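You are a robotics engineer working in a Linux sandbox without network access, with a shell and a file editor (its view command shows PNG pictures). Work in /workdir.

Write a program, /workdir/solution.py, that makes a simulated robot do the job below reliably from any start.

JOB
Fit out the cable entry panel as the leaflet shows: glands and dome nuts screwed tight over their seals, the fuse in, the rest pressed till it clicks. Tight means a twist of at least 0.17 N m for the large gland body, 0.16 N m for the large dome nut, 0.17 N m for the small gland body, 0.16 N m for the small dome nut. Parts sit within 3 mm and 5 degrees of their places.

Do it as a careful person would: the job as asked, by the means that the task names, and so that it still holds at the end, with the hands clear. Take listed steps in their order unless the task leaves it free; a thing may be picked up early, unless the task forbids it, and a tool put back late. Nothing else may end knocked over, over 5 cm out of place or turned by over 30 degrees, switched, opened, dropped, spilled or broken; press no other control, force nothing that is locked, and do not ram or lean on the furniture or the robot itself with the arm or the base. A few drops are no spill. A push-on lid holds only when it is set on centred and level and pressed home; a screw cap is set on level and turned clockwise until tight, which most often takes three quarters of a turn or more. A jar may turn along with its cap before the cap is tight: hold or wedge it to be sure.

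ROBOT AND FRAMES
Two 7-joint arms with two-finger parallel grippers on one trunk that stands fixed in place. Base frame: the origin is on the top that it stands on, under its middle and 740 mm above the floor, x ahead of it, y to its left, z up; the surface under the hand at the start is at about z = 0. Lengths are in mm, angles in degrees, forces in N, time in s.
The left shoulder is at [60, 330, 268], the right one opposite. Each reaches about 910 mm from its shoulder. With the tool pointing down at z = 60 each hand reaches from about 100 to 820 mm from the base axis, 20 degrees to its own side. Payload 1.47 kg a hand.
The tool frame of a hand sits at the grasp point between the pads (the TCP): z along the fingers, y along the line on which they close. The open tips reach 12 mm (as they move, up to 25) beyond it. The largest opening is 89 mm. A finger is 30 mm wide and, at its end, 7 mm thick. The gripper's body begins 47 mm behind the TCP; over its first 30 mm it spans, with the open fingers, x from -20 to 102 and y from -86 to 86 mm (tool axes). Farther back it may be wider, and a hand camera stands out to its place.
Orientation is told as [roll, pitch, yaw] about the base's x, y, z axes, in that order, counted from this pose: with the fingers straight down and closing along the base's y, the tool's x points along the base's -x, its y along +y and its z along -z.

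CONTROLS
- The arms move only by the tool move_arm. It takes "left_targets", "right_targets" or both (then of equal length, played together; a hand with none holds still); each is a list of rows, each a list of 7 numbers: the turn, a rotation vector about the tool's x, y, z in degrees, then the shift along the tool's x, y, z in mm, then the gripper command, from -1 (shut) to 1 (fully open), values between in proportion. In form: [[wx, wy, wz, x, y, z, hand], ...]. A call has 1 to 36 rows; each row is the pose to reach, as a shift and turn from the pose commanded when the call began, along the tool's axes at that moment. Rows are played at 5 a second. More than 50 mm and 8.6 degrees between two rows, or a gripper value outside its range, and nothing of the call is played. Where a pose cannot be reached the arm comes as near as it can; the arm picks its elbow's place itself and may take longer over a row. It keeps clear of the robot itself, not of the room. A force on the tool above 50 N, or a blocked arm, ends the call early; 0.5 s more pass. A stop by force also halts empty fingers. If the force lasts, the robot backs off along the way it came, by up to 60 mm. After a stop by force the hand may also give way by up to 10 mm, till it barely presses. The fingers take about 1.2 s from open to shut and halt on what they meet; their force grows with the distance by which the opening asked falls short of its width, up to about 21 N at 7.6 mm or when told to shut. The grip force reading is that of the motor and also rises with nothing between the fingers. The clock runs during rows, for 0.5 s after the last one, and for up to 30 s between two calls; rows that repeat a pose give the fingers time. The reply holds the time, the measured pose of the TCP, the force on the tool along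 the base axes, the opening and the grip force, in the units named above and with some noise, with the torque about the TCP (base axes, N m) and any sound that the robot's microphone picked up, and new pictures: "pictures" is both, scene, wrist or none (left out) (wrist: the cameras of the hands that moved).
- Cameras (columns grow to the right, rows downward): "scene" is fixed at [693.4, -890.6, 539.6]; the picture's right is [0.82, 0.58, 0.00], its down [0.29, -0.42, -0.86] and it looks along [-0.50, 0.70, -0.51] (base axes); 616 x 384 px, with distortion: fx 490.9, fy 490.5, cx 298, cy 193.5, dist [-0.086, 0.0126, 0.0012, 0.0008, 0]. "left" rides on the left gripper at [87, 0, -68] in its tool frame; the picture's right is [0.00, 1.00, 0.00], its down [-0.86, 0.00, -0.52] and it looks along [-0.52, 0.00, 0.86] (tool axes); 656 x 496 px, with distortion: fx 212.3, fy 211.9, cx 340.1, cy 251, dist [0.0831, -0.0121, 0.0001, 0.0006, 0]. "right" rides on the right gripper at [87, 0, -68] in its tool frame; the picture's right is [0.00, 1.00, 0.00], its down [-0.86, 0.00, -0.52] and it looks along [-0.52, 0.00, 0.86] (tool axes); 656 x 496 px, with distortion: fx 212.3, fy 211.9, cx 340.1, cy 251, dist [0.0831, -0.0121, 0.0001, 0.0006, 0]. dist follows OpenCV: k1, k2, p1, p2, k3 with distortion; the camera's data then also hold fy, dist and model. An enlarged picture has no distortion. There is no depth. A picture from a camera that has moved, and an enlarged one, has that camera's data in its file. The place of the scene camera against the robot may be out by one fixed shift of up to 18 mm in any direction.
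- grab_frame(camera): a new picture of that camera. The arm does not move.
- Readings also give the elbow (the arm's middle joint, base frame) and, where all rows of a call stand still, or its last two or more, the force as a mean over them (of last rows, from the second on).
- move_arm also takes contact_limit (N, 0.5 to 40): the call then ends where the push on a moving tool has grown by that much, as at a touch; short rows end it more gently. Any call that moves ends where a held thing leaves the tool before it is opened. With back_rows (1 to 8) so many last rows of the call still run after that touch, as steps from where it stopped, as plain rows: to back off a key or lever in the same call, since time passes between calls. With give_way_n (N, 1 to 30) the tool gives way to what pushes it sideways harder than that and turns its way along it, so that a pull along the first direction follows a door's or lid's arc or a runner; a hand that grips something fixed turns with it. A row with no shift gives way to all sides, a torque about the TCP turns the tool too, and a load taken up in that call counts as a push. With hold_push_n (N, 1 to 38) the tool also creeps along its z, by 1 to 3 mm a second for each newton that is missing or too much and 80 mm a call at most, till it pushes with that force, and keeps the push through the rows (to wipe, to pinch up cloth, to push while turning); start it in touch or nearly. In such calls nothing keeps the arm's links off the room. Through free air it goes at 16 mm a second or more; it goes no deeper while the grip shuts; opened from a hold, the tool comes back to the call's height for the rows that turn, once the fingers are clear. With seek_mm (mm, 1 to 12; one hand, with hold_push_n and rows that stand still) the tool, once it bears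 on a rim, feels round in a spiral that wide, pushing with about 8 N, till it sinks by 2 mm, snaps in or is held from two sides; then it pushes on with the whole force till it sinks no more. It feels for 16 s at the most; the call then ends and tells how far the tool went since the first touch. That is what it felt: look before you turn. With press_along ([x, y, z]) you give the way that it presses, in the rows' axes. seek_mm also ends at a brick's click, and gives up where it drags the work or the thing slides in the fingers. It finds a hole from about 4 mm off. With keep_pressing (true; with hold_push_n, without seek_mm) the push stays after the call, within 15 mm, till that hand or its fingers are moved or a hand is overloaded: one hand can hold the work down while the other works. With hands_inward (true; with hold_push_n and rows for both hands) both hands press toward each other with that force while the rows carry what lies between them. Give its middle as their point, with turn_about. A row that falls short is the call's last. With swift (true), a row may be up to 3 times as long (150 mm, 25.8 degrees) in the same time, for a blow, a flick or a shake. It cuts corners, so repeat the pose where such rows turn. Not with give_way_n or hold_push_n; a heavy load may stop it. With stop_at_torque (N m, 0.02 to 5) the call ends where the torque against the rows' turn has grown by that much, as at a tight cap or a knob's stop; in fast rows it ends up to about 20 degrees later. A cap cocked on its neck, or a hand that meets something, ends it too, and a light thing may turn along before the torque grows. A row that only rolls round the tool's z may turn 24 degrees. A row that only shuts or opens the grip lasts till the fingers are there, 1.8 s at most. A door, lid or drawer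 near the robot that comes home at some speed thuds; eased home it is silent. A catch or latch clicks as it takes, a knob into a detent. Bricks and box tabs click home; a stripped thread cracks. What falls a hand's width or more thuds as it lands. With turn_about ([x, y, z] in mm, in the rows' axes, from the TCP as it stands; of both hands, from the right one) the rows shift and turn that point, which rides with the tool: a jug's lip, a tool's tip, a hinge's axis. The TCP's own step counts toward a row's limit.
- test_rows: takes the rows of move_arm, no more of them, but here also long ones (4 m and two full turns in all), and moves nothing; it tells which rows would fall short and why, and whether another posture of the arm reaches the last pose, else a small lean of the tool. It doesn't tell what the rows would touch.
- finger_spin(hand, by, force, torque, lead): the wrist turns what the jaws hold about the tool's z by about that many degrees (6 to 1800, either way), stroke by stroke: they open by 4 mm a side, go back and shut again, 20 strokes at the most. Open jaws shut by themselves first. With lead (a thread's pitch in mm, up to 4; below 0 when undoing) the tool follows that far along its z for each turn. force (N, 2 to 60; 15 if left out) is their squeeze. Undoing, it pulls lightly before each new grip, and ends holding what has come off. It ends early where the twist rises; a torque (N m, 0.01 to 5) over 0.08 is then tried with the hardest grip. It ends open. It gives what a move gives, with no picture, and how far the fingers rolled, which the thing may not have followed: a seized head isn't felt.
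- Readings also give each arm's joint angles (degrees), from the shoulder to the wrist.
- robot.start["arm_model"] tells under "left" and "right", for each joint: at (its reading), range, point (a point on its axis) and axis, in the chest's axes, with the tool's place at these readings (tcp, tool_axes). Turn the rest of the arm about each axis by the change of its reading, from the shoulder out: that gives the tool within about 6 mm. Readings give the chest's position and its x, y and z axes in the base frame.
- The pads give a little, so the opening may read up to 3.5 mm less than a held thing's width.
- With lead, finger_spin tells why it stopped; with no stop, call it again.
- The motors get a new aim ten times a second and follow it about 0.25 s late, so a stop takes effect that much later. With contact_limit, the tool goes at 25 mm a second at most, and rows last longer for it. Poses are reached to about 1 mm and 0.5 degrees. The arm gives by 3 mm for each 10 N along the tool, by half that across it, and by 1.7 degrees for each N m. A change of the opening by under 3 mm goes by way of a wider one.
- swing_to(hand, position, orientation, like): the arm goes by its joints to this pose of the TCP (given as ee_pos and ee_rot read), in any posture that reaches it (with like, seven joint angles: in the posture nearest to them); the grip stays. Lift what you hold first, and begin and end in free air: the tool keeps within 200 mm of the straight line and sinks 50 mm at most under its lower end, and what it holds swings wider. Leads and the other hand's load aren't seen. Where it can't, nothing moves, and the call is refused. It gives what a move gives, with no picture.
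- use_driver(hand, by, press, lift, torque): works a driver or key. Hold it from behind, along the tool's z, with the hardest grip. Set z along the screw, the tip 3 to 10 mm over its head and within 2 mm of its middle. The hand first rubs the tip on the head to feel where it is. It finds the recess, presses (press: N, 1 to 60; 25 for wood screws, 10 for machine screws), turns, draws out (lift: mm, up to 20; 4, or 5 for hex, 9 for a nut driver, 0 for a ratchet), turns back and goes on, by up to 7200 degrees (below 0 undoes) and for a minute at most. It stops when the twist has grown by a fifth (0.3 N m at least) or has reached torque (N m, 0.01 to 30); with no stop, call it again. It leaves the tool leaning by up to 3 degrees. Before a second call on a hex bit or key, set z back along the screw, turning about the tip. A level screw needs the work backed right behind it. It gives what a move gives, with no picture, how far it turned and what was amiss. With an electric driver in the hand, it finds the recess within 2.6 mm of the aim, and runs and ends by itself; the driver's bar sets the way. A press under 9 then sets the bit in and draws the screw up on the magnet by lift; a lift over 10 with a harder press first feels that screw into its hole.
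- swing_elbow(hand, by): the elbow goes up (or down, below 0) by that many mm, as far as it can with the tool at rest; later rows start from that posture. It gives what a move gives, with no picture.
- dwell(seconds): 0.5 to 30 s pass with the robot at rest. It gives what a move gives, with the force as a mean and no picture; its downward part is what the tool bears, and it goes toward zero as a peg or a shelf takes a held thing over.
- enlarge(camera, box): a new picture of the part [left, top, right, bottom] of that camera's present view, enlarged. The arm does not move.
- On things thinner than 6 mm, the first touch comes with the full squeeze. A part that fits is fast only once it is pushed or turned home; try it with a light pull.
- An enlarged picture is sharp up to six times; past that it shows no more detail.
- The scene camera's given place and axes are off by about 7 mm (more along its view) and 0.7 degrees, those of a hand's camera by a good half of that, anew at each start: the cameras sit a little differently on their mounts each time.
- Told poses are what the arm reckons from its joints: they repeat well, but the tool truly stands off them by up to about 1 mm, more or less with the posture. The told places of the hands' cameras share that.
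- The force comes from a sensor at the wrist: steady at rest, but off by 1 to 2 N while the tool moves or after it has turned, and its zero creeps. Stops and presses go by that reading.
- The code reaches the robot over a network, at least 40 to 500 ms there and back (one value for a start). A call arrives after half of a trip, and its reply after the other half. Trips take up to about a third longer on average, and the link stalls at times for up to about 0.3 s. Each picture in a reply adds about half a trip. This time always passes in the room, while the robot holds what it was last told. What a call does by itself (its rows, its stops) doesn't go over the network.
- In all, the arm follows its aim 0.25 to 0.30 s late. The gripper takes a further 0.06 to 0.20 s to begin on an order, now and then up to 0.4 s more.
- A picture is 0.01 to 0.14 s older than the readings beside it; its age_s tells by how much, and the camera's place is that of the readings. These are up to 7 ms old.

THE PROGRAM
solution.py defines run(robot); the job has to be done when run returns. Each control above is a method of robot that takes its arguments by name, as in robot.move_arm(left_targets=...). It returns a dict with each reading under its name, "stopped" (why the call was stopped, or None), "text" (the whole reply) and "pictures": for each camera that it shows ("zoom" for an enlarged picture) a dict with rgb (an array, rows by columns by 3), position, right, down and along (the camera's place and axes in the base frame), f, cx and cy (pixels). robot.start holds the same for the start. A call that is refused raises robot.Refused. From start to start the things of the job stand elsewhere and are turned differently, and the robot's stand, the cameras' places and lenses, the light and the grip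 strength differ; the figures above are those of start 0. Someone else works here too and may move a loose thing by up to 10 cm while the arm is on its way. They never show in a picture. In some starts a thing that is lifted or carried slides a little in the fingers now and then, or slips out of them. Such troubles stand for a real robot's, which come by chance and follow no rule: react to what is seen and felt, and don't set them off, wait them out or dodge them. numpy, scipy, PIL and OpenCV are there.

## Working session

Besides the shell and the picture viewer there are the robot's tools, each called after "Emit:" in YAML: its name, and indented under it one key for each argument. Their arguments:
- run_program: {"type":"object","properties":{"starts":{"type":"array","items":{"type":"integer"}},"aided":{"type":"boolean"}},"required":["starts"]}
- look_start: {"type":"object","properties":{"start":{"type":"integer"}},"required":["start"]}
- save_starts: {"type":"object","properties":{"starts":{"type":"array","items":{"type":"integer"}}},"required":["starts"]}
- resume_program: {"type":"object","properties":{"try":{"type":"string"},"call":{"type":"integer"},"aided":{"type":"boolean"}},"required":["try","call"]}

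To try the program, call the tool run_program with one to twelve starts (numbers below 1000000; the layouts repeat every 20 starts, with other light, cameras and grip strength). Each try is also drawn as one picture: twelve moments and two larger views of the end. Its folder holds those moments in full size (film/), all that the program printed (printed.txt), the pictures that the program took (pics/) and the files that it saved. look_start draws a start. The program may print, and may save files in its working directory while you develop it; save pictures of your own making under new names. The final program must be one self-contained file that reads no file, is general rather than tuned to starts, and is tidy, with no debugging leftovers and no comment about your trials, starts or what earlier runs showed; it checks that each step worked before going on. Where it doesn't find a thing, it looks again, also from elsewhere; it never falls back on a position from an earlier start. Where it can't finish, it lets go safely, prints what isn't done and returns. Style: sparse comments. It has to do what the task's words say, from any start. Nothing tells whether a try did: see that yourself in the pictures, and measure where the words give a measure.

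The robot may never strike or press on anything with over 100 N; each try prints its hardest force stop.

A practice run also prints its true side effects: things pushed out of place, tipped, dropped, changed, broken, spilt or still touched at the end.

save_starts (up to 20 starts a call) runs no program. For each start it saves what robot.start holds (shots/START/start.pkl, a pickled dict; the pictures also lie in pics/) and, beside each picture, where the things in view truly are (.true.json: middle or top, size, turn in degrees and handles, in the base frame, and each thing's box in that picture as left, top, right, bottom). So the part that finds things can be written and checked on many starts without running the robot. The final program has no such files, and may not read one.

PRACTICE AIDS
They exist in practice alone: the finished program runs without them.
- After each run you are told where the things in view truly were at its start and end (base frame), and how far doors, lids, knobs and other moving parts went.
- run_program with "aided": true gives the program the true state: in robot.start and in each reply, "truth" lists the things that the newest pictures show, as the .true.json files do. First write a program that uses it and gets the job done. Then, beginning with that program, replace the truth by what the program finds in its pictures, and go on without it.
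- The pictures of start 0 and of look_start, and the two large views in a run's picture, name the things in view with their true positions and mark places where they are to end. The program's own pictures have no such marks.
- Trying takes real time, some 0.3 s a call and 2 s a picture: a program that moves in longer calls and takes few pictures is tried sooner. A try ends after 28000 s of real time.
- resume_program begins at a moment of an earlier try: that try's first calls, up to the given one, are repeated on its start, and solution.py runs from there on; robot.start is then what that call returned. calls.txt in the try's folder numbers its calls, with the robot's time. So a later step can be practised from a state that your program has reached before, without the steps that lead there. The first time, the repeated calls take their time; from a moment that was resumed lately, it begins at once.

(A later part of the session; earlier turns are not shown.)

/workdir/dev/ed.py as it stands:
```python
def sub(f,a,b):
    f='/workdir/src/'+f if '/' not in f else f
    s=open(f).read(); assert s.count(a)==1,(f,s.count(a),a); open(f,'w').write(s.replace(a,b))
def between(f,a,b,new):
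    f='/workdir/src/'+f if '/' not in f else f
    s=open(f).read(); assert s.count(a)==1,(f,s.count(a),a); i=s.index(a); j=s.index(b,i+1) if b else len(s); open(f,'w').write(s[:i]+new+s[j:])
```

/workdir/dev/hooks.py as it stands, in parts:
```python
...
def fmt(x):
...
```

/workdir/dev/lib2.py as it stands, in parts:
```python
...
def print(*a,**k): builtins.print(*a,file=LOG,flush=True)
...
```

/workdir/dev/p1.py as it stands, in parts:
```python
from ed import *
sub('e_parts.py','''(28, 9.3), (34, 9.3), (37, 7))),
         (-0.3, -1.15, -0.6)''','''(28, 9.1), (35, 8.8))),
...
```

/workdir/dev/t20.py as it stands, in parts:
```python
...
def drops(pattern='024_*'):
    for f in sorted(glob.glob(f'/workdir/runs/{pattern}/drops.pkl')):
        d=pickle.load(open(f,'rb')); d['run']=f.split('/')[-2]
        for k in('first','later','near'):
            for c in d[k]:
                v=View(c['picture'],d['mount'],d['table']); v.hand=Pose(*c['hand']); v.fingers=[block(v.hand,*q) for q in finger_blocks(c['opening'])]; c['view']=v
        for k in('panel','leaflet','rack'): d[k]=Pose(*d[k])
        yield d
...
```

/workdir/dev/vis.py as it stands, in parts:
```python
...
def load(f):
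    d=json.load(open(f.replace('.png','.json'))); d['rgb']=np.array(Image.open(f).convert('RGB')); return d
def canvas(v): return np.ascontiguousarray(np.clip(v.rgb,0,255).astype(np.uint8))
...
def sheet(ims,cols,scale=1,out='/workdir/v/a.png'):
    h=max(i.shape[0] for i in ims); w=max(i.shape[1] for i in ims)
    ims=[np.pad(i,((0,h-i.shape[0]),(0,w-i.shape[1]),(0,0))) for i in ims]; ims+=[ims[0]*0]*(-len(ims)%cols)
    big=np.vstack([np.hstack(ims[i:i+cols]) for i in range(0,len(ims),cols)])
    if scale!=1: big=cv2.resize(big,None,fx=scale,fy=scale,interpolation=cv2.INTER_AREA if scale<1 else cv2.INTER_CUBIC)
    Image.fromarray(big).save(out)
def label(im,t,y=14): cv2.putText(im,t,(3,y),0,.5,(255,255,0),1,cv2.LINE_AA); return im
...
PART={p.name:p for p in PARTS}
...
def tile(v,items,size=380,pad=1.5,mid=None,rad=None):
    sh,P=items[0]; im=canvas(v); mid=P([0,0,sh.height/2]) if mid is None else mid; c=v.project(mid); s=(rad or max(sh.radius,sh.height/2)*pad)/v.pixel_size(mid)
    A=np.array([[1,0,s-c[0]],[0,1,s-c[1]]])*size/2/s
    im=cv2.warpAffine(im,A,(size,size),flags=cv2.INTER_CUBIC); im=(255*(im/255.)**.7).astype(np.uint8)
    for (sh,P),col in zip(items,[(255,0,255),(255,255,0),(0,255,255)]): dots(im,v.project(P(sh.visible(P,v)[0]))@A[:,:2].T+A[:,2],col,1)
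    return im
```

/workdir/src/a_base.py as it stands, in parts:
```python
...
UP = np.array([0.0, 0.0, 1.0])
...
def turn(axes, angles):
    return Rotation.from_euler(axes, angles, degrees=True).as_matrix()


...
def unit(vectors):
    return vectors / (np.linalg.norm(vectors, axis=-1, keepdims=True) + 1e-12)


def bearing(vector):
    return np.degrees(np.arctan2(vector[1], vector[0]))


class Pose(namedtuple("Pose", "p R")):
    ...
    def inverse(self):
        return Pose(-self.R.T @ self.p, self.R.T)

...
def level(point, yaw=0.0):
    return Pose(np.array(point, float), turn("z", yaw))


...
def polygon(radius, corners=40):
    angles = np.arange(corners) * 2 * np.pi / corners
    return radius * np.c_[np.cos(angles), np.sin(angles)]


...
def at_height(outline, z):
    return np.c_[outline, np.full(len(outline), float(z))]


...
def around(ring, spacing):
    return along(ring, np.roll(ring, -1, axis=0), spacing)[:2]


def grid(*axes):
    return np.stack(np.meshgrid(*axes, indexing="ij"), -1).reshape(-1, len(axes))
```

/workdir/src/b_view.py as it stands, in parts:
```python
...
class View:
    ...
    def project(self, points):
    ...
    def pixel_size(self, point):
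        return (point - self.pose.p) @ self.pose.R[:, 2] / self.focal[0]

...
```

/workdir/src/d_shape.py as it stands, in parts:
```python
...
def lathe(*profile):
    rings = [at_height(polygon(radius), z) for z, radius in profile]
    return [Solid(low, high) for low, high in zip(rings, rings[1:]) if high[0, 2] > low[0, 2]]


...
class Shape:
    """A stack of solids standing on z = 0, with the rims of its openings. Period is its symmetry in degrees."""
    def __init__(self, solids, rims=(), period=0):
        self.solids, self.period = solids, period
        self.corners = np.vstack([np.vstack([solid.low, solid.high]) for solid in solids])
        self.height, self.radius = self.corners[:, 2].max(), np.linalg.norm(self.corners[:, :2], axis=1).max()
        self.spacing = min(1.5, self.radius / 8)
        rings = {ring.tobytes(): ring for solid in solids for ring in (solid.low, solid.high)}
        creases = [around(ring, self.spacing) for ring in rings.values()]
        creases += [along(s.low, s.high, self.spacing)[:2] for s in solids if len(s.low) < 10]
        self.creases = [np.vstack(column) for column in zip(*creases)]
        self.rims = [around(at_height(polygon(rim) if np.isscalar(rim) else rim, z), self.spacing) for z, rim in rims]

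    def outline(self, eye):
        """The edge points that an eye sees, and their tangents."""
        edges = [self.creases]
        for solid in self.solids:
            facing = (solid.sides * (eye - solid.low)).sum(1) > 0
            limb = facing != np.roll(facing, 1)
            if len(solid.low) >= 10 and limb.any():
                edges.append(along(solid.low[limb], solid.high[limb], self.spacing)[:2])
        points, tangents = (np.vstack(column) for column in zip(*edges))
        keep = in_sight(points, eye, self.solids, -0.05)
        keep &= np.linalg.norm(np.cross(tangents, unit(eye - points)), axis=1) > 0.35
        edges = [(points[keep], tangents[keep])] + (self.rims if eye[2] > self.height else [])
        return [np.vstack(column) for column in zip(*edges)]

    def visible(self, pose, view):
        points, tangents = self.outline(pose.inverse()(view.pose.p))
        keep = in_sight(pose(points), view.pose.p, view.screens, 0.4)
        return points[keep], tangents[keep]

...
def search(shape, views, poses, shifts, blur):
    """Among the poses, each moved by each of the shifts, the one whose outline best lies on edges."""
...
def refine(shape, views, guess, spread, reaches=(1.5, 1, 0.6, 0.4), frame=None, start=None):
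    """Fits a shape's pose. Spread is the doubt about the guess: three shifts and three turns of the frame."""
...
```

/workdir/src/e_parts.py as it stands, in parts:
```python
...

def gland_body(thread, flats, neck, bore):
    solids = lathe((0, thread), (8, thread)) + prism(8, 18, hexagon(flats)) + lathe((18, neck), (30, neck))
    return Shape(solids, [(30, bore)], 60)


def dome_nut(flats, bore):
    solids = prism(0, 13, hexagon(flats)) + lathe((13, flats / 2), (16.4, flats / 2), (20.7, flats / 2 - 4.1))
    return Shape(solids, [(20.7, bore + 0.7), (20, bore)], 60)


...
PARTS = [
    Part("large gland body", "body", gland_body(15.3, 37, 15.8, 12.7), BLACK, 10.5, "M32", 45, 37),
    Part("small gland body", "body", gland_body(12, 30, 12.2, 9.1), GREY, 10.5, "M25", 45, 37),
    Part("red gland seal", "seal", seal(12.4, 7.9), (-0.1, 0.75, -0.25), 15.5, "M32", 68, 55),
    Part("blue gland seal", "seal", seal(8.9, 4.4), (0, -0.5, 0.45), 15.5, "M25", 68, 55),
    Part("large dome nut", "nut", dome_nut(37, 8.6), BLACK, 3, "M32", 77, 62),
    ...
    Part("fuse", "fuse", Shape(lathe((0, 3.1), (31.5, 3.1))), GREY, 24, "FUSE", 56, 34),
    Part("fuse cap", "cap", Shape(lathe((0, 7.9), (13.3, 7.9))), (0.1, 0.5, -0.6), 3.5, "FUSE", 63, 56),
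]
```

```bash
cd /workdir; cat dev/x3.py; cat dev/t20.py; cat dev/vis.py; grep -n "test:" runs/024_start150/log.txt | head -8 | cut -c1-260; grep -c "test:" runs/024_start150/log.txt
```

```text
def run(robot):
    robot = Spy(robot); job = Job(robot); job.choose_arm()
    shots = []
    orig = job.overhead
    def pack(tag): return dict(tag=tag, picture=DEV['last'], hand=tuple(DEV['view'].hand), opening=job.arm.opening, truth=dict(DEV['truth']))
    def over(*a):
        v = orig(*a); shots.append(pack('survey')); return v
    job.overhead = over
    job.get_bearings(); arm = job.arm
    first, shots = shots[:4], []
    rng = np.random.default_rng(int(abs(arm.mount[0]) * 1e5))
    job.overhead(430, -55, 0)
    for r in (330, 400, 470, 540, 610):
        s = ''
        for tw in range(-150, 151, 30):
            h = arm.posed(arm.shoulder + level([0, 0, 30], arm.sign * -55)([r, 0, 0]), tw) @ leaning(-65)
            up, across, down = next(job.routes(h))
            s += 'Y' if arm.reaches(up + across + down) else '.'
        trace('REACH', r, s)
    onpanel = set(rng.choice(12, 3, replace=False)); slots = [(-52, -25), (5, 35), (64, 0)]
    for k, part in enumerate(PARTS):
        try:
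            thing = job.find(part)[0]; foot = thing.foot.copy()
            job.fetch(part)
        except (Trouble, Setback) as e:
            trace('SKIP', part.name, e); continue
        if k in onpanel:
            p = job.panel([*slots.pop(), 0]); z = 45 + 55
        else:
            steps = np.arange(-300, 301, 20); spots = at_height(job.panel.p[:2] + grid(steps, steps), 0)
            room = np.min([distance(box, spots + 5 * UP) for box in job.boxes()], axis=0)
            rad = np.linalg.norm(spots - arm.shoulder, axis=1)
            cost = np.clip(70 - room, 0, None) + np.clip(abs(rad - 420) - 150, 0, None) + np.clip(90 - spots[:, 0], 0, None) + np.linalg.norm(spots - foot, axis=1) / 20
            p = spots[cost.argmin()]; z = 62
        for _ in range(6):
            goal = arm.posed(np.r_[p[:2], z + part.tips * 0.5], rng.uniform(-70, 70)) @ leaning(-rng.uniform(40, 65))
            way = job.way_to(goal, job.held(part.shape.corners))
            if way is not None and arm.glide(way): break
        else: trace('NO WAY', part.name); arm.lift(40)
        arm.jaws(job.width + 25); job.held = None; arm.lift(70)
        job.travel(arm.posed(np.r_[p[:2], 200], 0)); arm.picture()
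        t = DEV['truth'][part.name]; trace('DROPPED', part.name, p, t['centre'], t['tilt'], t['yaw'])
        th = Thing(np.r_[t['centre'][:2], 45.0 if t['centre'][2] > 44 else 0.0], 18, part.tone, 9); th.is_not = {q.name for q in PARTS}; job.things.append(th)
    things = job.things
    job.survey(SURVEY); later = shots[-4:]; job.things = things
    near = []
    for part in PARTS:
        t = DEV['truth'][part.name]
        th = Thing(np.r_[t['centre'][:2], 45.0 if t['centre'][2] > 44 else 0.0], 12, part.tone, 0)
        if t['centre'][2] > 0 and job.hover(th, part) is not None: near.append(dict(pack('near'), name=part.name))
    pickle.dump(dict(first=first, later=later, near=near, mount=arm.mount, panel=tuple(job.panel), leaflet=tuple(job.leaflet), table=arm.lens.table, rack=tuple(job.rack)), open('drops.pkl', 'wb'))
from vis import *
def drops(pattern='024_*'):
    for f in sorted(glob.glob(f'/workdir/runs/{pattern}/drops.pkl')):
        d=pickle.load(open(f,'rb')); d['run']=f.split('/')[-2]
        for k in('first','later','near'):
            for c in d[k]:
                v=View(c['picture'],d['mount'],d['table']); v.hand=Pose(*c['hand']); v.fingers=[block(v.hand,*q) for q in finger_blocks(c['opening'])]; c['view']=v
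        for k in('panel','leaflet','rack'): d[k]=Pose(*d[k])
        yield d
if __name__=='__main__':
    ims=[]
    for d in drops():
        for c in d['near']:
            t=c['truth'][c['name']]; v=c['view']; m=np.array(t['centre'])
            if t['tilt']<5 and m[2]<40: continue
            p=v.project(m); s=30/v.pixel_size(m); A=np.array([[1,0,s-p[0]],[0,1,s-p[1]]])*110/s
            im=cv2.warpAffine(canvas(v),A,(220,220),flags=cv2.INTER_CUBIC)
            ims.append(label(im,f"{c['name'][:14]} {t['tilt']}"))
    sheet(ims,7)
import sys,glob,pickle,json,time,os
import numpy as np
from PIL import Image
sys.path.insert(0,'/workdir/dev')
def fmt(x):
    if isinstance(x,(np.ndarray,np.floating,float)): return str(np.round(np.asarray(x,float),2).tolist()).replace(', ',',')
    if isinstance(x,(list,tuple)): return '['+','.join(fmt(v) for v in x)+']'
    return str(x)
QUIET=[False]
def trace(*a):
    if not QUIET[0]: print(*map(fmt,a))
def keep(*a,**k): pass
for f in sorted(glob.glob('/workdir/src/[a-y]_*.py')): exec(compile(open(f).read(),f,'exec'))
def load(f):
    d=json.load(open(f.replace('.png','.json'))); d['rgb']=np.array(Image.open(f).convert('RGB')); return d
def canvas(v): return np.ascontiguousarray(np.clip(v.rgb,0,255).astype(np.uint8))
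def dots(im,uv,c=(255,0,255),r=0):
    for u in uv:
        if np.isfinite(u).all() and abs(u).max()<5000: cv2.circle(im,(int(round(u[0])),int(round(u[1]))),r,c,-1)
def sheet(ims,cols,scale=1,out='/workdir/v/a.png'):
    h=max(i.shape[0] for i in ims); w=max(i.shape[1] for i in ims)
    ims=[np.pad(i,((0,h-i.shape[0]),(0,w-i.shape[1]),(0,0))) for i in ims]; ims+=[ims[0]*0]*(-len(ims)%cols)
    big=np.vstack([np.hstack(ims[i:i+cols]) for i in range(0,len(ims),cols)])
    if scale!=1: big=cv2.resize(big,None,fx=scale,fy=scale,interpolation=cv2.INTER_AREA if scale<1 else cv2.INTER_CUBIC)
    Image.fromarray(big).save(out)
def label(im,t,y=14): cv2.putText(im,t,(3,y),0,.5,(255,255,0),1,cv2.LINE_AA); return im
def cases(pattern):
    out=[]
    for f in sorted(glob.glob(f'/workdir/runs/{pattern}/cases.pkl')):
        with open(f,'rb') as h:
            while True:
                try: c=pickle.load(h)
                except EOFError: break
                c['run']=f.split('/')[-2]; c['hand']=Pose(*c['hand']); out.append(c)
    return out
def view(c): return View(c['picture'],c['mount'],c['table'])
PART={p.name:p for p in PARTS}
SEAT=Pose(np.array([87,0,-68.]),np.array([[0,1,0],[-.857,0,-.515],[-.515,0,.857]]).T)
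def tile(v,items,size=380,pad=1.5,mid=None,rad=None):
    sh,P=items[0]; im=canvas(v); mid=P([0,0,sh.height/2]) if mid is None else mid; c=v.project(mid); s=(rad or max(sh.radius,sh.height/2)*pad)/v.pixel_size(mid)
    A=np.array([[1,0,s-c[0]],[0,1,s-c[1]]])*size/2/s
    im=cv2.warpAffine(im,A,(size,size),flags=cv2.INTER_CUBIC); im=(255*(im/255.)**.7).astype(np.uint8)
    for (sh,P),col in zip(items,[(255,0,255),(255,255,0),(0,255,255)]): dots(im,v.project(P(sh.visible(P,v)[0]))@A[:,:2].T+A[:,2],col,1)
    return im
26:56    test: left hand would fall short: row 12, 13, 14, 15, 16 (row 12: the arm would meet the robot's body; short by 28.0 mm and 0.0 degrees; no clear posture re
27:56    test: left hand would fall short: row 18, 19 (row 18: the arm would meet the robot's body; short by 7.0 mm and 0.0 degrees; no clear posture reaches the las
30:56    test: left hand would fall short: row 11 (row 11: the arm is stretched; short by 41.0 mm and 8.0 degrees; another posture of the arm reaches the last pose)
31:56    test: left hand would fall short: row 11 (row 11: the arm is stretched; short by 41.0 mm and 9.0 degrees; another posture of the arm reaches the last pose)
33:56    test: left hand would fall short: row 9, 10, 11, 12, 13, 14 (row 9: the arm is stretched; short by 3.0 mm and 3.0 degrees; no clear posture reaches the last
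34:56    test: left hand would fall short: row 9, 10, 11, 12, 13, 14 (row 9: the arm is stretched; short by 3.0 mm and 3.0 degrees; no clear posture reaches the last
36:56    test: left hand would fall short: row 9, 10, 11, 12, 13, 14 (row 9: the arm is stretched; short by 18.0 mm and 16.0 degrees; no clear posture reaches the la
37:56    test: left hand would fall short: row 9, 10, 11, 12, 13 (row 9: the arm is stretched; short by 11.0 mm and 8.0 degrees; no clear posture reaches the last po
4546
```

```bash
cd /workdir; grep -n -v "test:" runs/024_start150/log.txt | grep -n -E "DROPPED|SKIP|NO WAY" | cut -c1-200; awk '{print $1}' runs/024_start150/log.txt | uniq -c | sort -k1 -n -r | head -5; grep -n "no way" runs/024_start150/log.txt | awk -F'[: ]' '{print $1,$2}' | awk 'NR%40==1' | head -20
```

```text
55:66:104 DROPPED large gland body [246.25,87.89,45.0] [243.0,51.0,60.0] 8 138.0
83:94:139 DROPPED small gland body [531.42,273.23,0.0] [510.0,197.0,15.0] 104 -150.0
105:116:164 DROPPED red gland seal [451.42,113.23,0.0] [494.0,105.0,12.0] 90 -112.0
127:138:190 DROPPED blue gland seal [471.42,353.23,0.0] [434.0,362.0,9.0] 90 -105.0
149:160:216 DROPPED large dome nut [491.42,293.23,0.0] [518.0,283.0,11.0] 0 -88.0
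171:182:243 DROPPED small dome nut [591.42,353.23,0.0] [555.0,349.0,15.0] 90 -34.0
226:503:337 SKIP green indicator the green indicator was not found standing on the table
395:1361:612 DROPPED mains inlet [312.69,104.99,45.0] [340.0,157.0,59.0] 180 77.0
451:1699:690 SKIP fuse holder the fuse holder is out of reach
691:3159:1043 SKIP white grommet the white grommet was not found standing on the table
747:3497:1190 SKIP fuse the fuse is out of reach
931:4534:1479 SKIP fuse cap the fuse cap was not found standing on the table
    497 1266
    368 1043
    359 1665
    277 1407
    275 1190
189 243
541 342
849 446
1132 475
1431 612
1742 720
2025 783
2308 836
2596 943
2882 1023
3166 1043
3453 1172
3735 1190
3989 1266
4226 1266
4485 1407
4748 1493
5032 1566
5316 1665
5598 1750
```

```bash
cd /workdir; sed -n 168,215p runs/024_start150/log.txt | cut -c1-230; cat runs/024_start150/calls.txt | awk 'NR>=330 && NR<=350' | cut -c1-150
```

```text
224   way to [574.77,349.54,57.32] -28.87 at 125.0
227    move 7  p[574.0,349.7,57.5] e[-0.77,0.16,0.18] yaw153.3 F[0.0,0.3,-0.1] M0.00 o40.8 q7 -172.2  
227  grip [<[574.77,349.54,27.62] y153.3 t0.0>,120,30.0,41.0,True] -28.87
227  low 0.74 [0.39,-0.42,0.28] TRUTH e[0.17,0.13,0.94] foot0.0 yaw-87.0 eyaw0.4 tilt0
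228    move 2  p[575.3,348.5,49.5] e[0.13,-0.63,0.18] yaw153.3 F[0.3,0.4,0.2] M0.00 o40.8 q7 -171.9  
231    move 9 {contact_limit:6} p[575.3,348.9,27.3] e[0.11,-0.12,-0.35] yaw153.3 F[-0.3,-0.1,0.0] M0.01 o40.8 q7 -171.1  
232    move 1  p[575.4,348.9,27.5] e[0.21,-0.12,-0.15] yaw153.3 F[-0.1,0.1,0.3] M0.01 o30.5 q7 -171.1  
233    move 1  p[575.4,348.9,27.5] e[0.21,-0.12,-0.15] yaw153.3 F[0.0,-0.2,0.0] M0.01 o30.5 q7 -171.1  
233   way to [591.42,353.23,63.5] 24.48 at 63.5
237    move 11  p[591.5,353.3,63.5] e[0.08,0.07,0.0] yaw206.8 F[0.1,0.0,-0.2] M0.01 o30.5 q7 -40.8  
238    move 1  p[591.6,353.3,63.6] e[0.17,0.06,0.1] yaw206.8 F[0.3,-0.1,0.2] M0.02 o54.7 q7 -40.9  
240    move 4  p[590.9,353.1,133.6] e[-0.53,-0.14,0.1] yaw206.8 F[0.1,0.0,0.1] M0.00 o54.7 q7 -51.4  
240   way to [591.42,353.23,200.0] 0.0 at 200.0
243    move 10  p[591.5,353.0,200.2] e[0.08,-0.23,0.2] yaw182.4 F[0.0,-0.1,0.0] M0.00 o54.7 q7 -153.8  
243 DROPPED small dome nut [591.42,353.23,0.0] [555.0,349.0,15.0] 90 -34.0
243    test: left hand would fall short: row 15, 16, 17 (row 15: joint 1, 7 at its end (1 is at the shoulder); short by 7.0 mm and 2.0 degrees; another posture of 
243    test: left hand would fall short: row 15, 16, 17 (row 15: joint 1, 7 at its end (1 is at the shoulder); short by 10.0 mm and 3.0 degrees; another posture of
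243    test: left hand would fall short: row 15, 16, 17 (row 15: joint 1, 7 at its end (1 is at the shoulder); short by 6.0 mm and 2.0 degrees; another posture of 
243    test: left hand would fall short: row 15, 16, 17 (row 15: joint 1, 7 at its end (1 is at the shoulder); short by 6.0 mm and 1.0 degrees; another posture of 
243    test: left hand would fall short: row 17, 18, 19, 20 (row 17: joint 1, 6, 7 at its end (1 is at the shoulder); short by 14.0 mm and 4.0 degrees; another pos
243    test: left hand would fall short: row 17, 18, 19, 20 (row 17: joint 1, 6, 7 at its end (1 is at the shoulder); short by 28.0 mm and 8.0 degrees; another pos
243   no way to [264.11,22.16,129.0] -54.59 6
243    test: left hand would fall short: row 15, 16 (row 15: joint 1, 7 at its end (1 is at the shoulder); short by 7.0 mm and 2.0 degrees; another posture of the 
243    test: left hand would fall short: row 15, 16 (row 15: joint 1, 7 at its end (1 is at the shoulder); short by 10.0 mm and 3.0 degrees; another posture of the
243    test: left hand would fall short: row 15, 16 (row 15: joint 1, 7 at its end (1 is at the shoulder); short by 6.0 mm and 2.0 degrees; another posture of the 
243    test: left hand would fall short: row 15, 16 (row 15: joint 1, 7 at its end (1 is at the shoulder); short by 6.0 mm and 1.0 degrees; another posture of the 
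243    test: left hand would fall short: row 17, 18, 19 (row 17: joint 1, 6, 7 at its end (1 is at the shoulder); short by 14.0 mm and 4.0 degrees; another posture
243    test: left hand would fall short: row 17, 18, 19 (row 17: joint 1, 6, 7 at its end (1 is at the shoulder); short by 28.0 mm and 8.0 degrees; another posture
243   no way to [264.11,22.16,179.0] -54.59 6
243    test: left hand would fall short: row 14, 15, 16, 17 (row 14: joint 1, 7 at its end (1 is at the shoulder); short by 16.0 mm and 4.0 degrees; another postur
243    test: left hand would fall short: row 12, 13, 14, 15, 16, 17 (row 12: joint 1 at its end (1 is at the shoulder); short by 29.0 mm and 7.0 degrees; another p
243    test: left hand would fall short: row 14, 15, 16, 17 (row 14: joint 1, 7 at its end (1 is at the shoulder); short by 21.0 mm and 5.0 degrees; another postur
243    test: left hand would fall short: row 14, 15, 16, 17 (row 14: joint 1, 7 at its end (1 is at the shoulder); short by 4.0 mm and 1.0 degrees; another posture
243    test: left hand would fall short: row 16, 17, 18, 19, 20 (row 16: joint 1, 7 at its end (1 is at the shoulder); short by 20.0 mm and 5.0 degrees; another po
243    test: left hand would fall short: row 13, 14, 15, 16, 17, 18, 19, 20 (row 13: joint 1, 6 at its end (1 is at the shoulder); short by 16.0 mm and 4.0 degrees
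243   no way to [249.03,-17.04,139.0] -49.62 6
243    test: left hand would fall short: row 15, 16 (row 15: joint 1, 7 at its end (1 is at the shoulder); short by 16.0 mm and 4.0 degrees; another posture of the
243    test: left hand would fall short: row 13, 14, 15, 16 (row 13: joint 1 at its end (1 is at the shoulder); short by 30.0 mm and 7.0 degrees; another posture o
243    test: left hand would fall short: row 15, 16 (row 15: joint 1, 7 at its end (1 is at the shoulder); short by 21.0 mm and 5.0 degrees; another posture of the
243    test: left hand would fall short: row 15, 16 (row 15: joint 1, 7 at its end (1 is at the shoulder); short by 4.0 mm and 1.0 degrees; another posture of the 
243    test: left hand would fall short: row 16, 17, 18, 19 (row 16: joint 1, 7 at its end (1 is at the shoulder); short by 20.0 mm and 5.0 degrees; another postur
243    test: left hand would fall short: row 13, 14, 15, 16, 17, 18, 19 (row 13: joint 1, 6 at its end (1 is at the shoulder); short by 16.0 mm and 4.0 degrees; an
243   no way to [249.03,-17.04,204.0] -49.62 6
243    test: left hand would fall short: row 12, 13, 14, 15 (row 12: joint 1 at its end (1 is at the shoulder); short by 30.0 mm and 2.0 degrees; another posture o
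243    test: left hand would fall short: row 10, 11, 12, 13, 14, 15, 16, 17 (row 10: joint 1 at its end (1 is at the shoulder); short by 12.0 mm and 1.0 degrees; a
243    test: left hand would fall short: row 12, 13, 14, 15, 16 (row 12: joint 1 at its end (1 is at the shoulder); short by 18.0 mm and 1.0 degrees; another postu
243    test: left hand would fall short: row 13, 14, 15, 16 (row 13: joint 1 at its end (1 is at the shoulder); short by 24.0 mm and 1.0 degrees; another posture o
243    test: left hand would fall short: row 14, 15, 16, 17, 18 (row 14: joint 1 at its end (1 is at the shoulder); short by 13.0 mm and 2.0 degrees; another postu
330 273.7 s test_rows
331 274.0 s test_rows
332 274.2 s test_rows
333 274.6 s test_rows
334 274.8 s test_rows
335 275.1 s test_rows
336 275.4 s test_rows
337 275.6 s test_rows
338 275.9 s test_rows
339 276.2 s test_rows
340 276.5 s test_rows
341 276.8 s test_rows
342 277.1 s test_rows
343 277.4 s test_rows
344 277.6 s test_rows
345 277.9 s test_rows
346 278.2 s test_rows
347 278.4 s test_rows
348 278.8 s test_rows
349 279.1 s test_rows
350 279.3 s test_rows
```

```bash
cd /workdir; python3 - <<'E'
import pickle,json
d=pickle.load(open('shots/0/start.pkl','rb'))
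m=d['arm_model']['left']
print(m.keys())
for j in m['joints'] if 'joints' in m else []: print(j)
t=json.load(open('shots/0/pics/000_scene.true.json'))
print([ (x['name']) for x in (t if isinstance(t,list) else t.get('things',t))])
E
cd dev; cat > t21.py <<'E'
from t20 import *
ims=[]
for d in drops():
    for c in d['near']:
        t=c['truth'][c['name']]; v=c['view']; m=np.array(t['centre'])
        if not any(k in c['name'] for k in('seal','cap','body')) and c['name']!='fuse': continue
        if t['tilt']<5 and 'body' not in c['name']: continue
        p=v.project(m); s=(25 if 'body' in c['name'] else 19)/v.pixel_size(m); A=np.array([[1,0,s-p[0]],[0,1,s-p[1]]])*150/s
        im=cv2.warpAffine(canvas(v),A,(300,300),flags=cv2.INTER_CUBIC); im=(255*(im/255.)**.7).astype(np.uint8)
        ims.append(label(im,f"{c['name'][:14]} {t['tilt']} z{m[2]}"))
sheet(ims,5)
E
python3 t21.py
```

```text
dict_keys(['at', 'range', 'point', 'axis', 'slides', 'tcp', 'tool_axes'])
['blue gland seal', 'fuse', 'large gland body', 'large dome nut', 'small gland body', 'small dome nut', 'mains inlet', 'green indicator', 'white grommet', 'fuse holder', 'fuse cap', 'leaflet', 'parts block']
```

View /workdir/v/a.png

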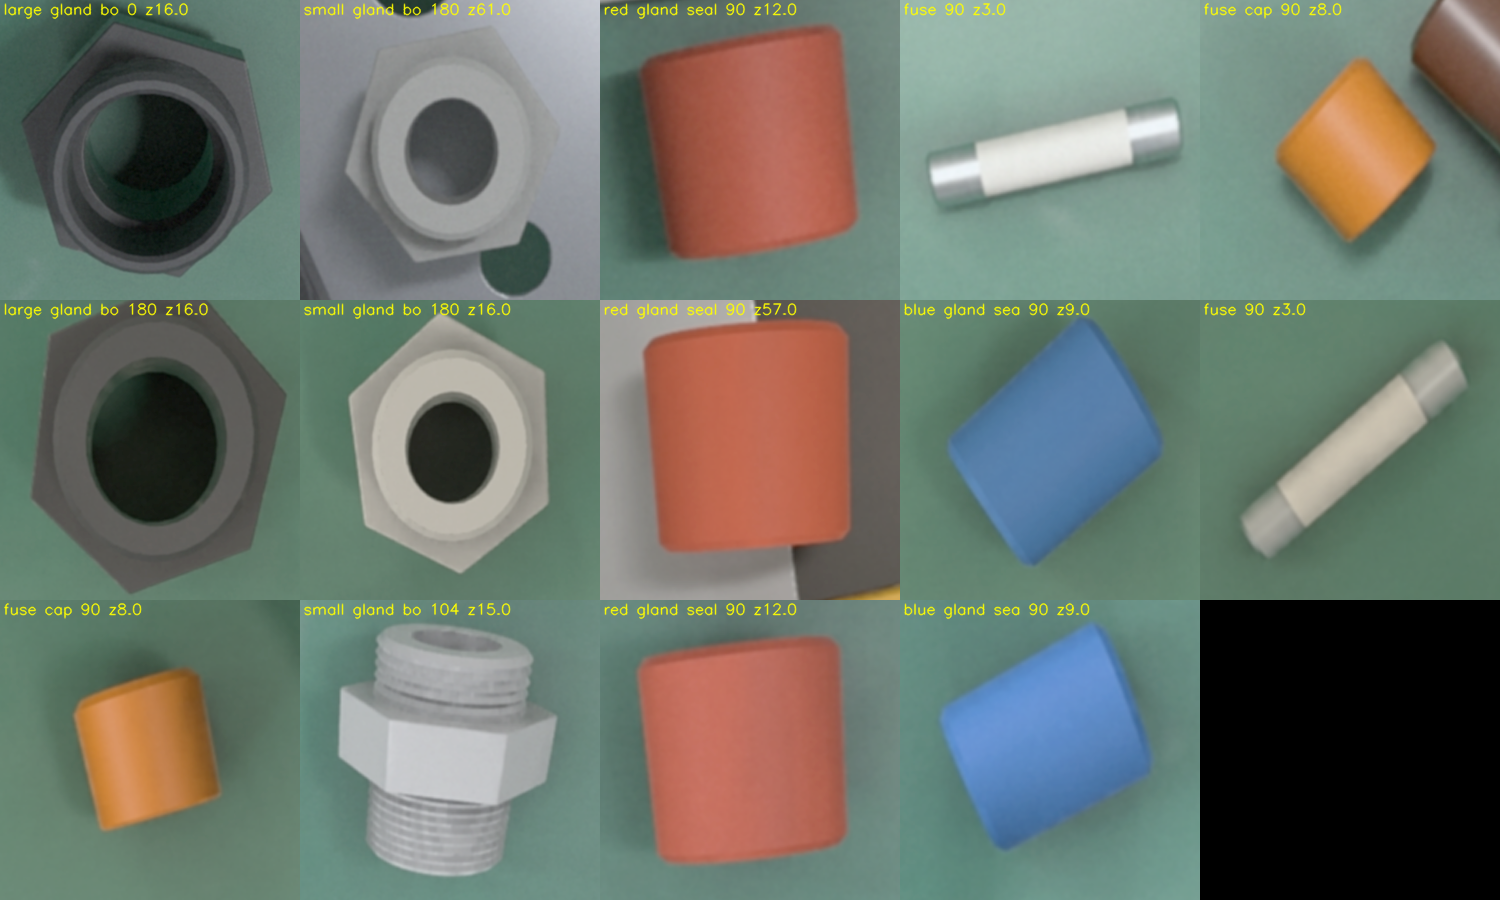

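```bash
cd /workdir; python3 - <<'E'
import pickle,json
d=pickle.load(open('shots/0/start.pkl','rb'))
for s in('left','right'):
    m=d['arm_model'][s]; print(m['range'], m['at'])
t=json.load(open('shots/0/pics/000_scene.true.json'))
print([ (x['name'],x['size']) for x in (t if isinstance(t,list) else t.get('things',t))])
E
cp -r src /workdir/src_bak5; cd dev; python3 - <<'E'
from ed import *
sub('d_shape.py','''        self.rims = [around(at_height(polygon(rim) if np.isscalar(rim) else rim, z), self.spacing) for z, rim in rims]
''','''        self.rims = [around(at_height(polygon(rim) if np.isscalar(rim) else rim, z), self.spacing) for z, rim in rims]
        volumes = [np.ptp(solid.low[:, 0]) * np.ptp(solid.low[:, 1]) * (solid.high - solid.low)[0, 2] for solid in solids]
        self.middle = np.average([(solid.low + solid.high)[0, 2] / 2 for solid in solids], weights=volumes) * UP
''')
sub('d_shape.py','''        edges = [(points[keep], tangents[keep])] + (self.rims if eye[2] > self.height else [])
        return [np.vstack(column) for column in zip(*edges)]
''','''        rims = [rim for rim in self.rims if (eye[2] > self.height if rim[0][0, 2] else eye[2] < 0)]
        return [np.vstack(column) for column in zip((points[keep], tangents[keep]), *rims)]

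    def toppled(self):
        """The ways other than upright in which it can lie on a level floor, each tipped about the y axis."""
        rests = []
        for roll in (0, 90, 180, 270) if self.period == 360 else (90,):
            side = (self.corners - self.middle) @ turn("z", roll).T[:, ::2]
            hull = cv2.convexHull(side.round(1).astype(np.float32))[:, 0].astype(float)
            for start, end in zip(hull, np.roll(hull, -1, axis=0)):
                length, way = np.linalg.norm(end - start), unit(end - start)
                tilt = round(bearing(way)) % 360
                if length > 4 and -2 < -start @ way < length + 2 and (0 < tilt < 180 or (tilt, roll) == (180, 90)):
                    tipped = turn("zy", [roll, tilt])
                    rests.append(Pose(-(tipped @ self.middle) * [1, 1, 0] - (self.corners @ tipped[2]).min() * UP, tipped))
        return rests
''')
sub('e_parts.py','''def gland_body(thread, flats, neck, bore):''','''def gland_body(thread, flats, neck, bore):''')
sub('e_parts.py','''[(30, bore)], 60)''','''[(30, bore), (0, bore - 2.5)], 60)''')
sub('e_parts.py','''[(20.7, bore + 0.7), (20, bore)], 60)''','''[(20.7, bore + 0.7), (20, bore), (0, flats / 2 - 2.7)], 60)''')
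sub('e_parts.py','''Shape(lathe((0, 7.9), (13.3, 7.9)))''','''Shape(lathe((0, 7.9), (13.3, 7.9)), [(0, 3.4)])''')
E
cat > t22.py <<'E'
from t20 import *
for p in PARTS: print(p.name,[(round(r.tilt),round(r(p.shape.middle)[2],1)) for r in p.shape.toppled()], p.shape.middle[2].round(1))
E
python3 t22.py
```

```text
[[-175.0, 175.0], [-116.0, 118.0], [-175.0, 175.0], [-3.0, 181.0], [-175.0, 175.0], [-95.0, 178.0], [-175.0, 175.0]] [44.63, 3.5, 4.06, 100.05, -0.27, 76.41, -131.29]
[[-175.0, 175.0], [-116.0, 118.0], [-175.0, 175.0], [-3.0, 181.0], [-175.0, 175.0], [-95.0, 178.0], [-175.0, 175.0]] [-56.47, -27.76, 30.89, 125.64, 13.97, 79.02, 148.66]
[('blue gland seal', [18.0, 18.0, 22.0]), ('fuse', [6.0, 6.0, 32.0]), ('large gland body', [43.0, 37.0, 31.0]), ('large dome nut', [43.0, 37.0, 21.0]), ('small gland body', [35.0, 30.0, 31.0]), ('small dome nut', [35.0, 30.0, 21.0]), ('mains inlet', [36.0, 28.0, 27.0]), ('green indicator', [22.0, 22.0, 36.0]), ('white grommet', [30.0, 30.0, 17.0]), ('fuse holder', [20.0, 20.0, 31.0]), ('fuse cap', [16.0, 16.0, 14.0]), ('leaflet', [420.0, 193.0, 265.0]), ('parts block', [120.0, 40.0, 16.0])]
large gland body [(103, np.float64(18.8)), (180, np.float64(15.2)), (68, np.float64(19.7)), (90, np.float64(18.5))] 14.8
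small gland body [(103, np.float64(15.4)), (180, np.float64(15.3)), (69, np.float64(16.5)), (90, np.float64(15.0))] 14.7
red gland seal [(180, np.float64(11.0)), (90, np.float64(12.4))] 11.0
blue gland seal [(180, np.float64(11.0)), (90, np.float64(8.9))] 11.0
large dome nut [(180, np.float64(10.7)), (90, np.float64(18.5))] 10.0
small dome nut [(134, np.float64(15.3)), (180, np.float64(10.7)), (90, np.float64(15.0))] 10.0
green indicator [(180, np.float64(15.5)), (81, np.float64(10.8)), (90, np.float64(11.0))] 19.5
mains inlet [(76, np.float64(17.1)), (90, np.float64(18.0)), (180, np.float64(11.3)), (75, np.float64(13.3)), (90, np.float64(14.0)), (76, np.float64(17.1)), (90, np.float64(18.0)), (75, np.float64(13.3)), (90, np.float64(14.0))] 15.7
fuse holder [(180, np.float64(11.9)), (80, np.float64(9.6)), (90, np.float64(10.0))] 18.8
white grommet [(180, np.float64(7.2)), (58, np.float64(14.3)), (90, np.float64(15.0))] 9.8
fuse [(180, np.float64(15.8)), (90, np.float64(3.1))] 15.8
fuse cap [(180, np.float64(6.7)), (90, np.float64(7.9))] 6.6
```

```bash
cd /workdir/dev; cat > t22.py <<'E'
from t20 import *
UPRIGHT=level([0,0,0])
def rec(part,view,foot,reach,rest):
    shape, steps = part.shape, np.linspace(-reach, reach, 2 * int(reach / 0.9) + 1)
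    period = 360 if 20 < rest.tilt < 160 else shape.period
    poses=[level(foot,yaw)@rest for yaw in np.arange(0,period or 1,6)]
    pose,sc=search(shape,[view],poses,grid(steps,steps,[0]),0.7)
    pose,support=refine(shape,[view],pose,[2,2,0.5,0,0,4 if period else 0],frame=pose@rest.inverse())
    n=len(shape.visible(pose,view)[0])
    return pose,support,n,sc
if __name__=='__main__':
  rng=np.random.default_rng(0); ims=[]
  for d in drops():
    for c in d['near']:
        t=c['truth'][c['name']]; v=c['view']; m=np.array(t['centre']); p=PART[c['name']]
        if t['tilt']<5 and m[2]<40 and p.kind not in('body','cap'): continue
        foot=np.r_[m[:2]+rng.uniform(-4,4,2),45. if m[2]>44 else 0]
        t0=time.time(); rests=[UPRIGHT]+p.shape.toppled()
        R=[rec(p,v,foot,9,r) for r in rests]
        k=int(np.argmax([r[1] for r in R])); P=R[k][0]
        print(d['run'][-3:],c['name'][:12].ljust(12),t['tilt'],'|',' '.join(f"{r.tilt:.0f}:{x[1]:.2f}/{x[2]}/{x[3]:.2f}" for r,x in zip(rests,R)),'| e',fmt((P([0,0,p.shape.height/2])-m).round(1)),f'{time.time()-t0:.1f}s')
        ims.append(label(tile(v,[(p.shape,P)],220),f"{t['tilt']} {P.tilt:.0f}"))
  sheet(ims,7)
E
python3 t22.py
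```

```text
140 large gland  0 | 0:0.78/249/0.62 103:0.27/169/0.22 180:0.51/265/0.57 68:0.24/327/0.26 90:0.28/316/0.21 | e [-0.3,-0.6,-0.9] 2.0s
140 small gland  180 | 0:0.29/152/0.42 103:0.20/239/0.18 180:0.41/152/0.62 69:0.21/251/0.21 90:0.21/180/0.15 | e [-0.2,-0.1,-0.9] 1.5s
140 red gland se 90 | 0:0.22/120/0.27 180:0.20/40/0.36 90:0.32/75/0.70 | e [1.4,-1.5,0.4] 0.2s
140 large dome n 0 | 0:0.85/300/0.64 180:0.25/164/0.50 90:0.17/208/0.20 | e [-0.6,0.0,0.3] 0.6s
140 small dome n 180 | 0:0.22/256/0.48 134:0.26/228/0.37 180:0.48/112/0.82 90:0.18/193/0.18 | e [0.2,0.0,-0.4] 1.0s
140 green indica 81 | 0:0.30/104/0.24 180:0.33/98/0.28 81:0.61/144/0.41 90:0.44/132/0.38 | e [0.6,-0.6,-0.6] 0.7s
140 mains inlet  75 | 0:0.26/159/0.31 76:0.39/210/0.37 90:0.39/136/0.32 180:0.31/140/0.34 75:0.46/240/0.40 90:0.45/172/0.35 76:0.40/210/0.40 90:0.41/136/0.30 75:0.61/218/0.52 90:0.55/140/0.41 | e [-0.1,-0.2,-0.0] 3.5s
140 fuse holder  80 | 0:0.25/89/0.18 180:0.29/100/0.29 80:0.68/150/0.51 90:0.58/117/0.43 | e [-0.0,-1.0,0.2] 0.7s
140 fuse         90 | 0:0.32/57/0.09 180:0.32/57/0.12 90:0.68/192/0.57 | e [-1.3,-0.2,-0.1] 0.4s
140 fuse cap     90 | 0:0.37/40/0.40 180:0.21/80/0.22 90:0.53/56/0.59 | e [-0.3,-1.7,-0.1] 0.2s
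147 large gland  180 | 0:0.26/204/0.53 103:0.16/314/0.16 180:0.47/204/0.77 68:0.14/333/0.19 90:0.16/196/0.13 | e [0.6,-0.0,-0.9] 1.9s
147 small gland  180 | 0:0.30/152/0.53 103:0.21/239/0.19 180:0.57/152/0.74 69:0.16/249/0.17 90:0.23/158/0.14 | e [-0.8,0.1,-1.2] 1.5s
147 red gland se 90 | 0:0.15/120/0.26 180:0.17/40/0.37 90:0.75/73/0.72 | e [0.5,-0.6,0.7] 0.2s
147 blue gland s 90 | 0:0.13/120/0.22 180:0.17/46/0.29 90:0.74/85/0.70 | e [0.3,-0.7,0.2] 0.2s
147 fuse holder  80 | 0:0.25/80/0.20 180:0.20/105/0.28 80:0.69/152/0.52 90:0.52/110/0.47 | e [0.4,-0.3,0.0] 0.6s
147 fuse         90 | 0:0.40/40/0.21 180:0.39/40/0.19 90:0.94/194/0.59 | e [-0.3,0.2,-0.1] 0.4s
147 fuse cap     90 | 0:0.24/40/0.40 180:0.17/80/0.24 90:0.50/56/0.59 | e [-0.2,-0.6,-0.1] 0.2s
150 small gland  104 | 0:0.20/152/0.18 103:0.73/239/0.52 180:0.31/152/0.17 69:0.33/246/0.29 90:0.43/165/0.35 | e [0.5,0.8,0.7] 1.5s
150 red gland se 90 | 0:0.15/120/0.25 180:0.32/40/0.36 90:0.59/73/0.73 | e [-0.9,1.1,0.5] 0.2s
150 blue gland s 90 | 0:0.15/123/0.20 180:0.18/40/0.25 90:0.79/85/0.65 | e [0.4,1.0,0.1] 0.2s
150 small dome n 90 | 0:0.14/252/0.17 134:0.12/226/0.25 180:0.17/112/0.26 90:0.49/183/0.39 | e [-4.3,-6.6,0.0] 1.0s
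150 mains inlet  180 | 0:0.33/159/0.25 76:0.13/210/0.26 90:0.31/136/0.26 180:0.85/140/0.54 75:0.16/241/0.25 90:0.20/144/0.28 76:0.20/209/0.26 90:0.35/136/0.20 75:0.26/219/0.31 90:0.24/118/0.36 | e [1.1,0.6,-0.4] 3.5s
```

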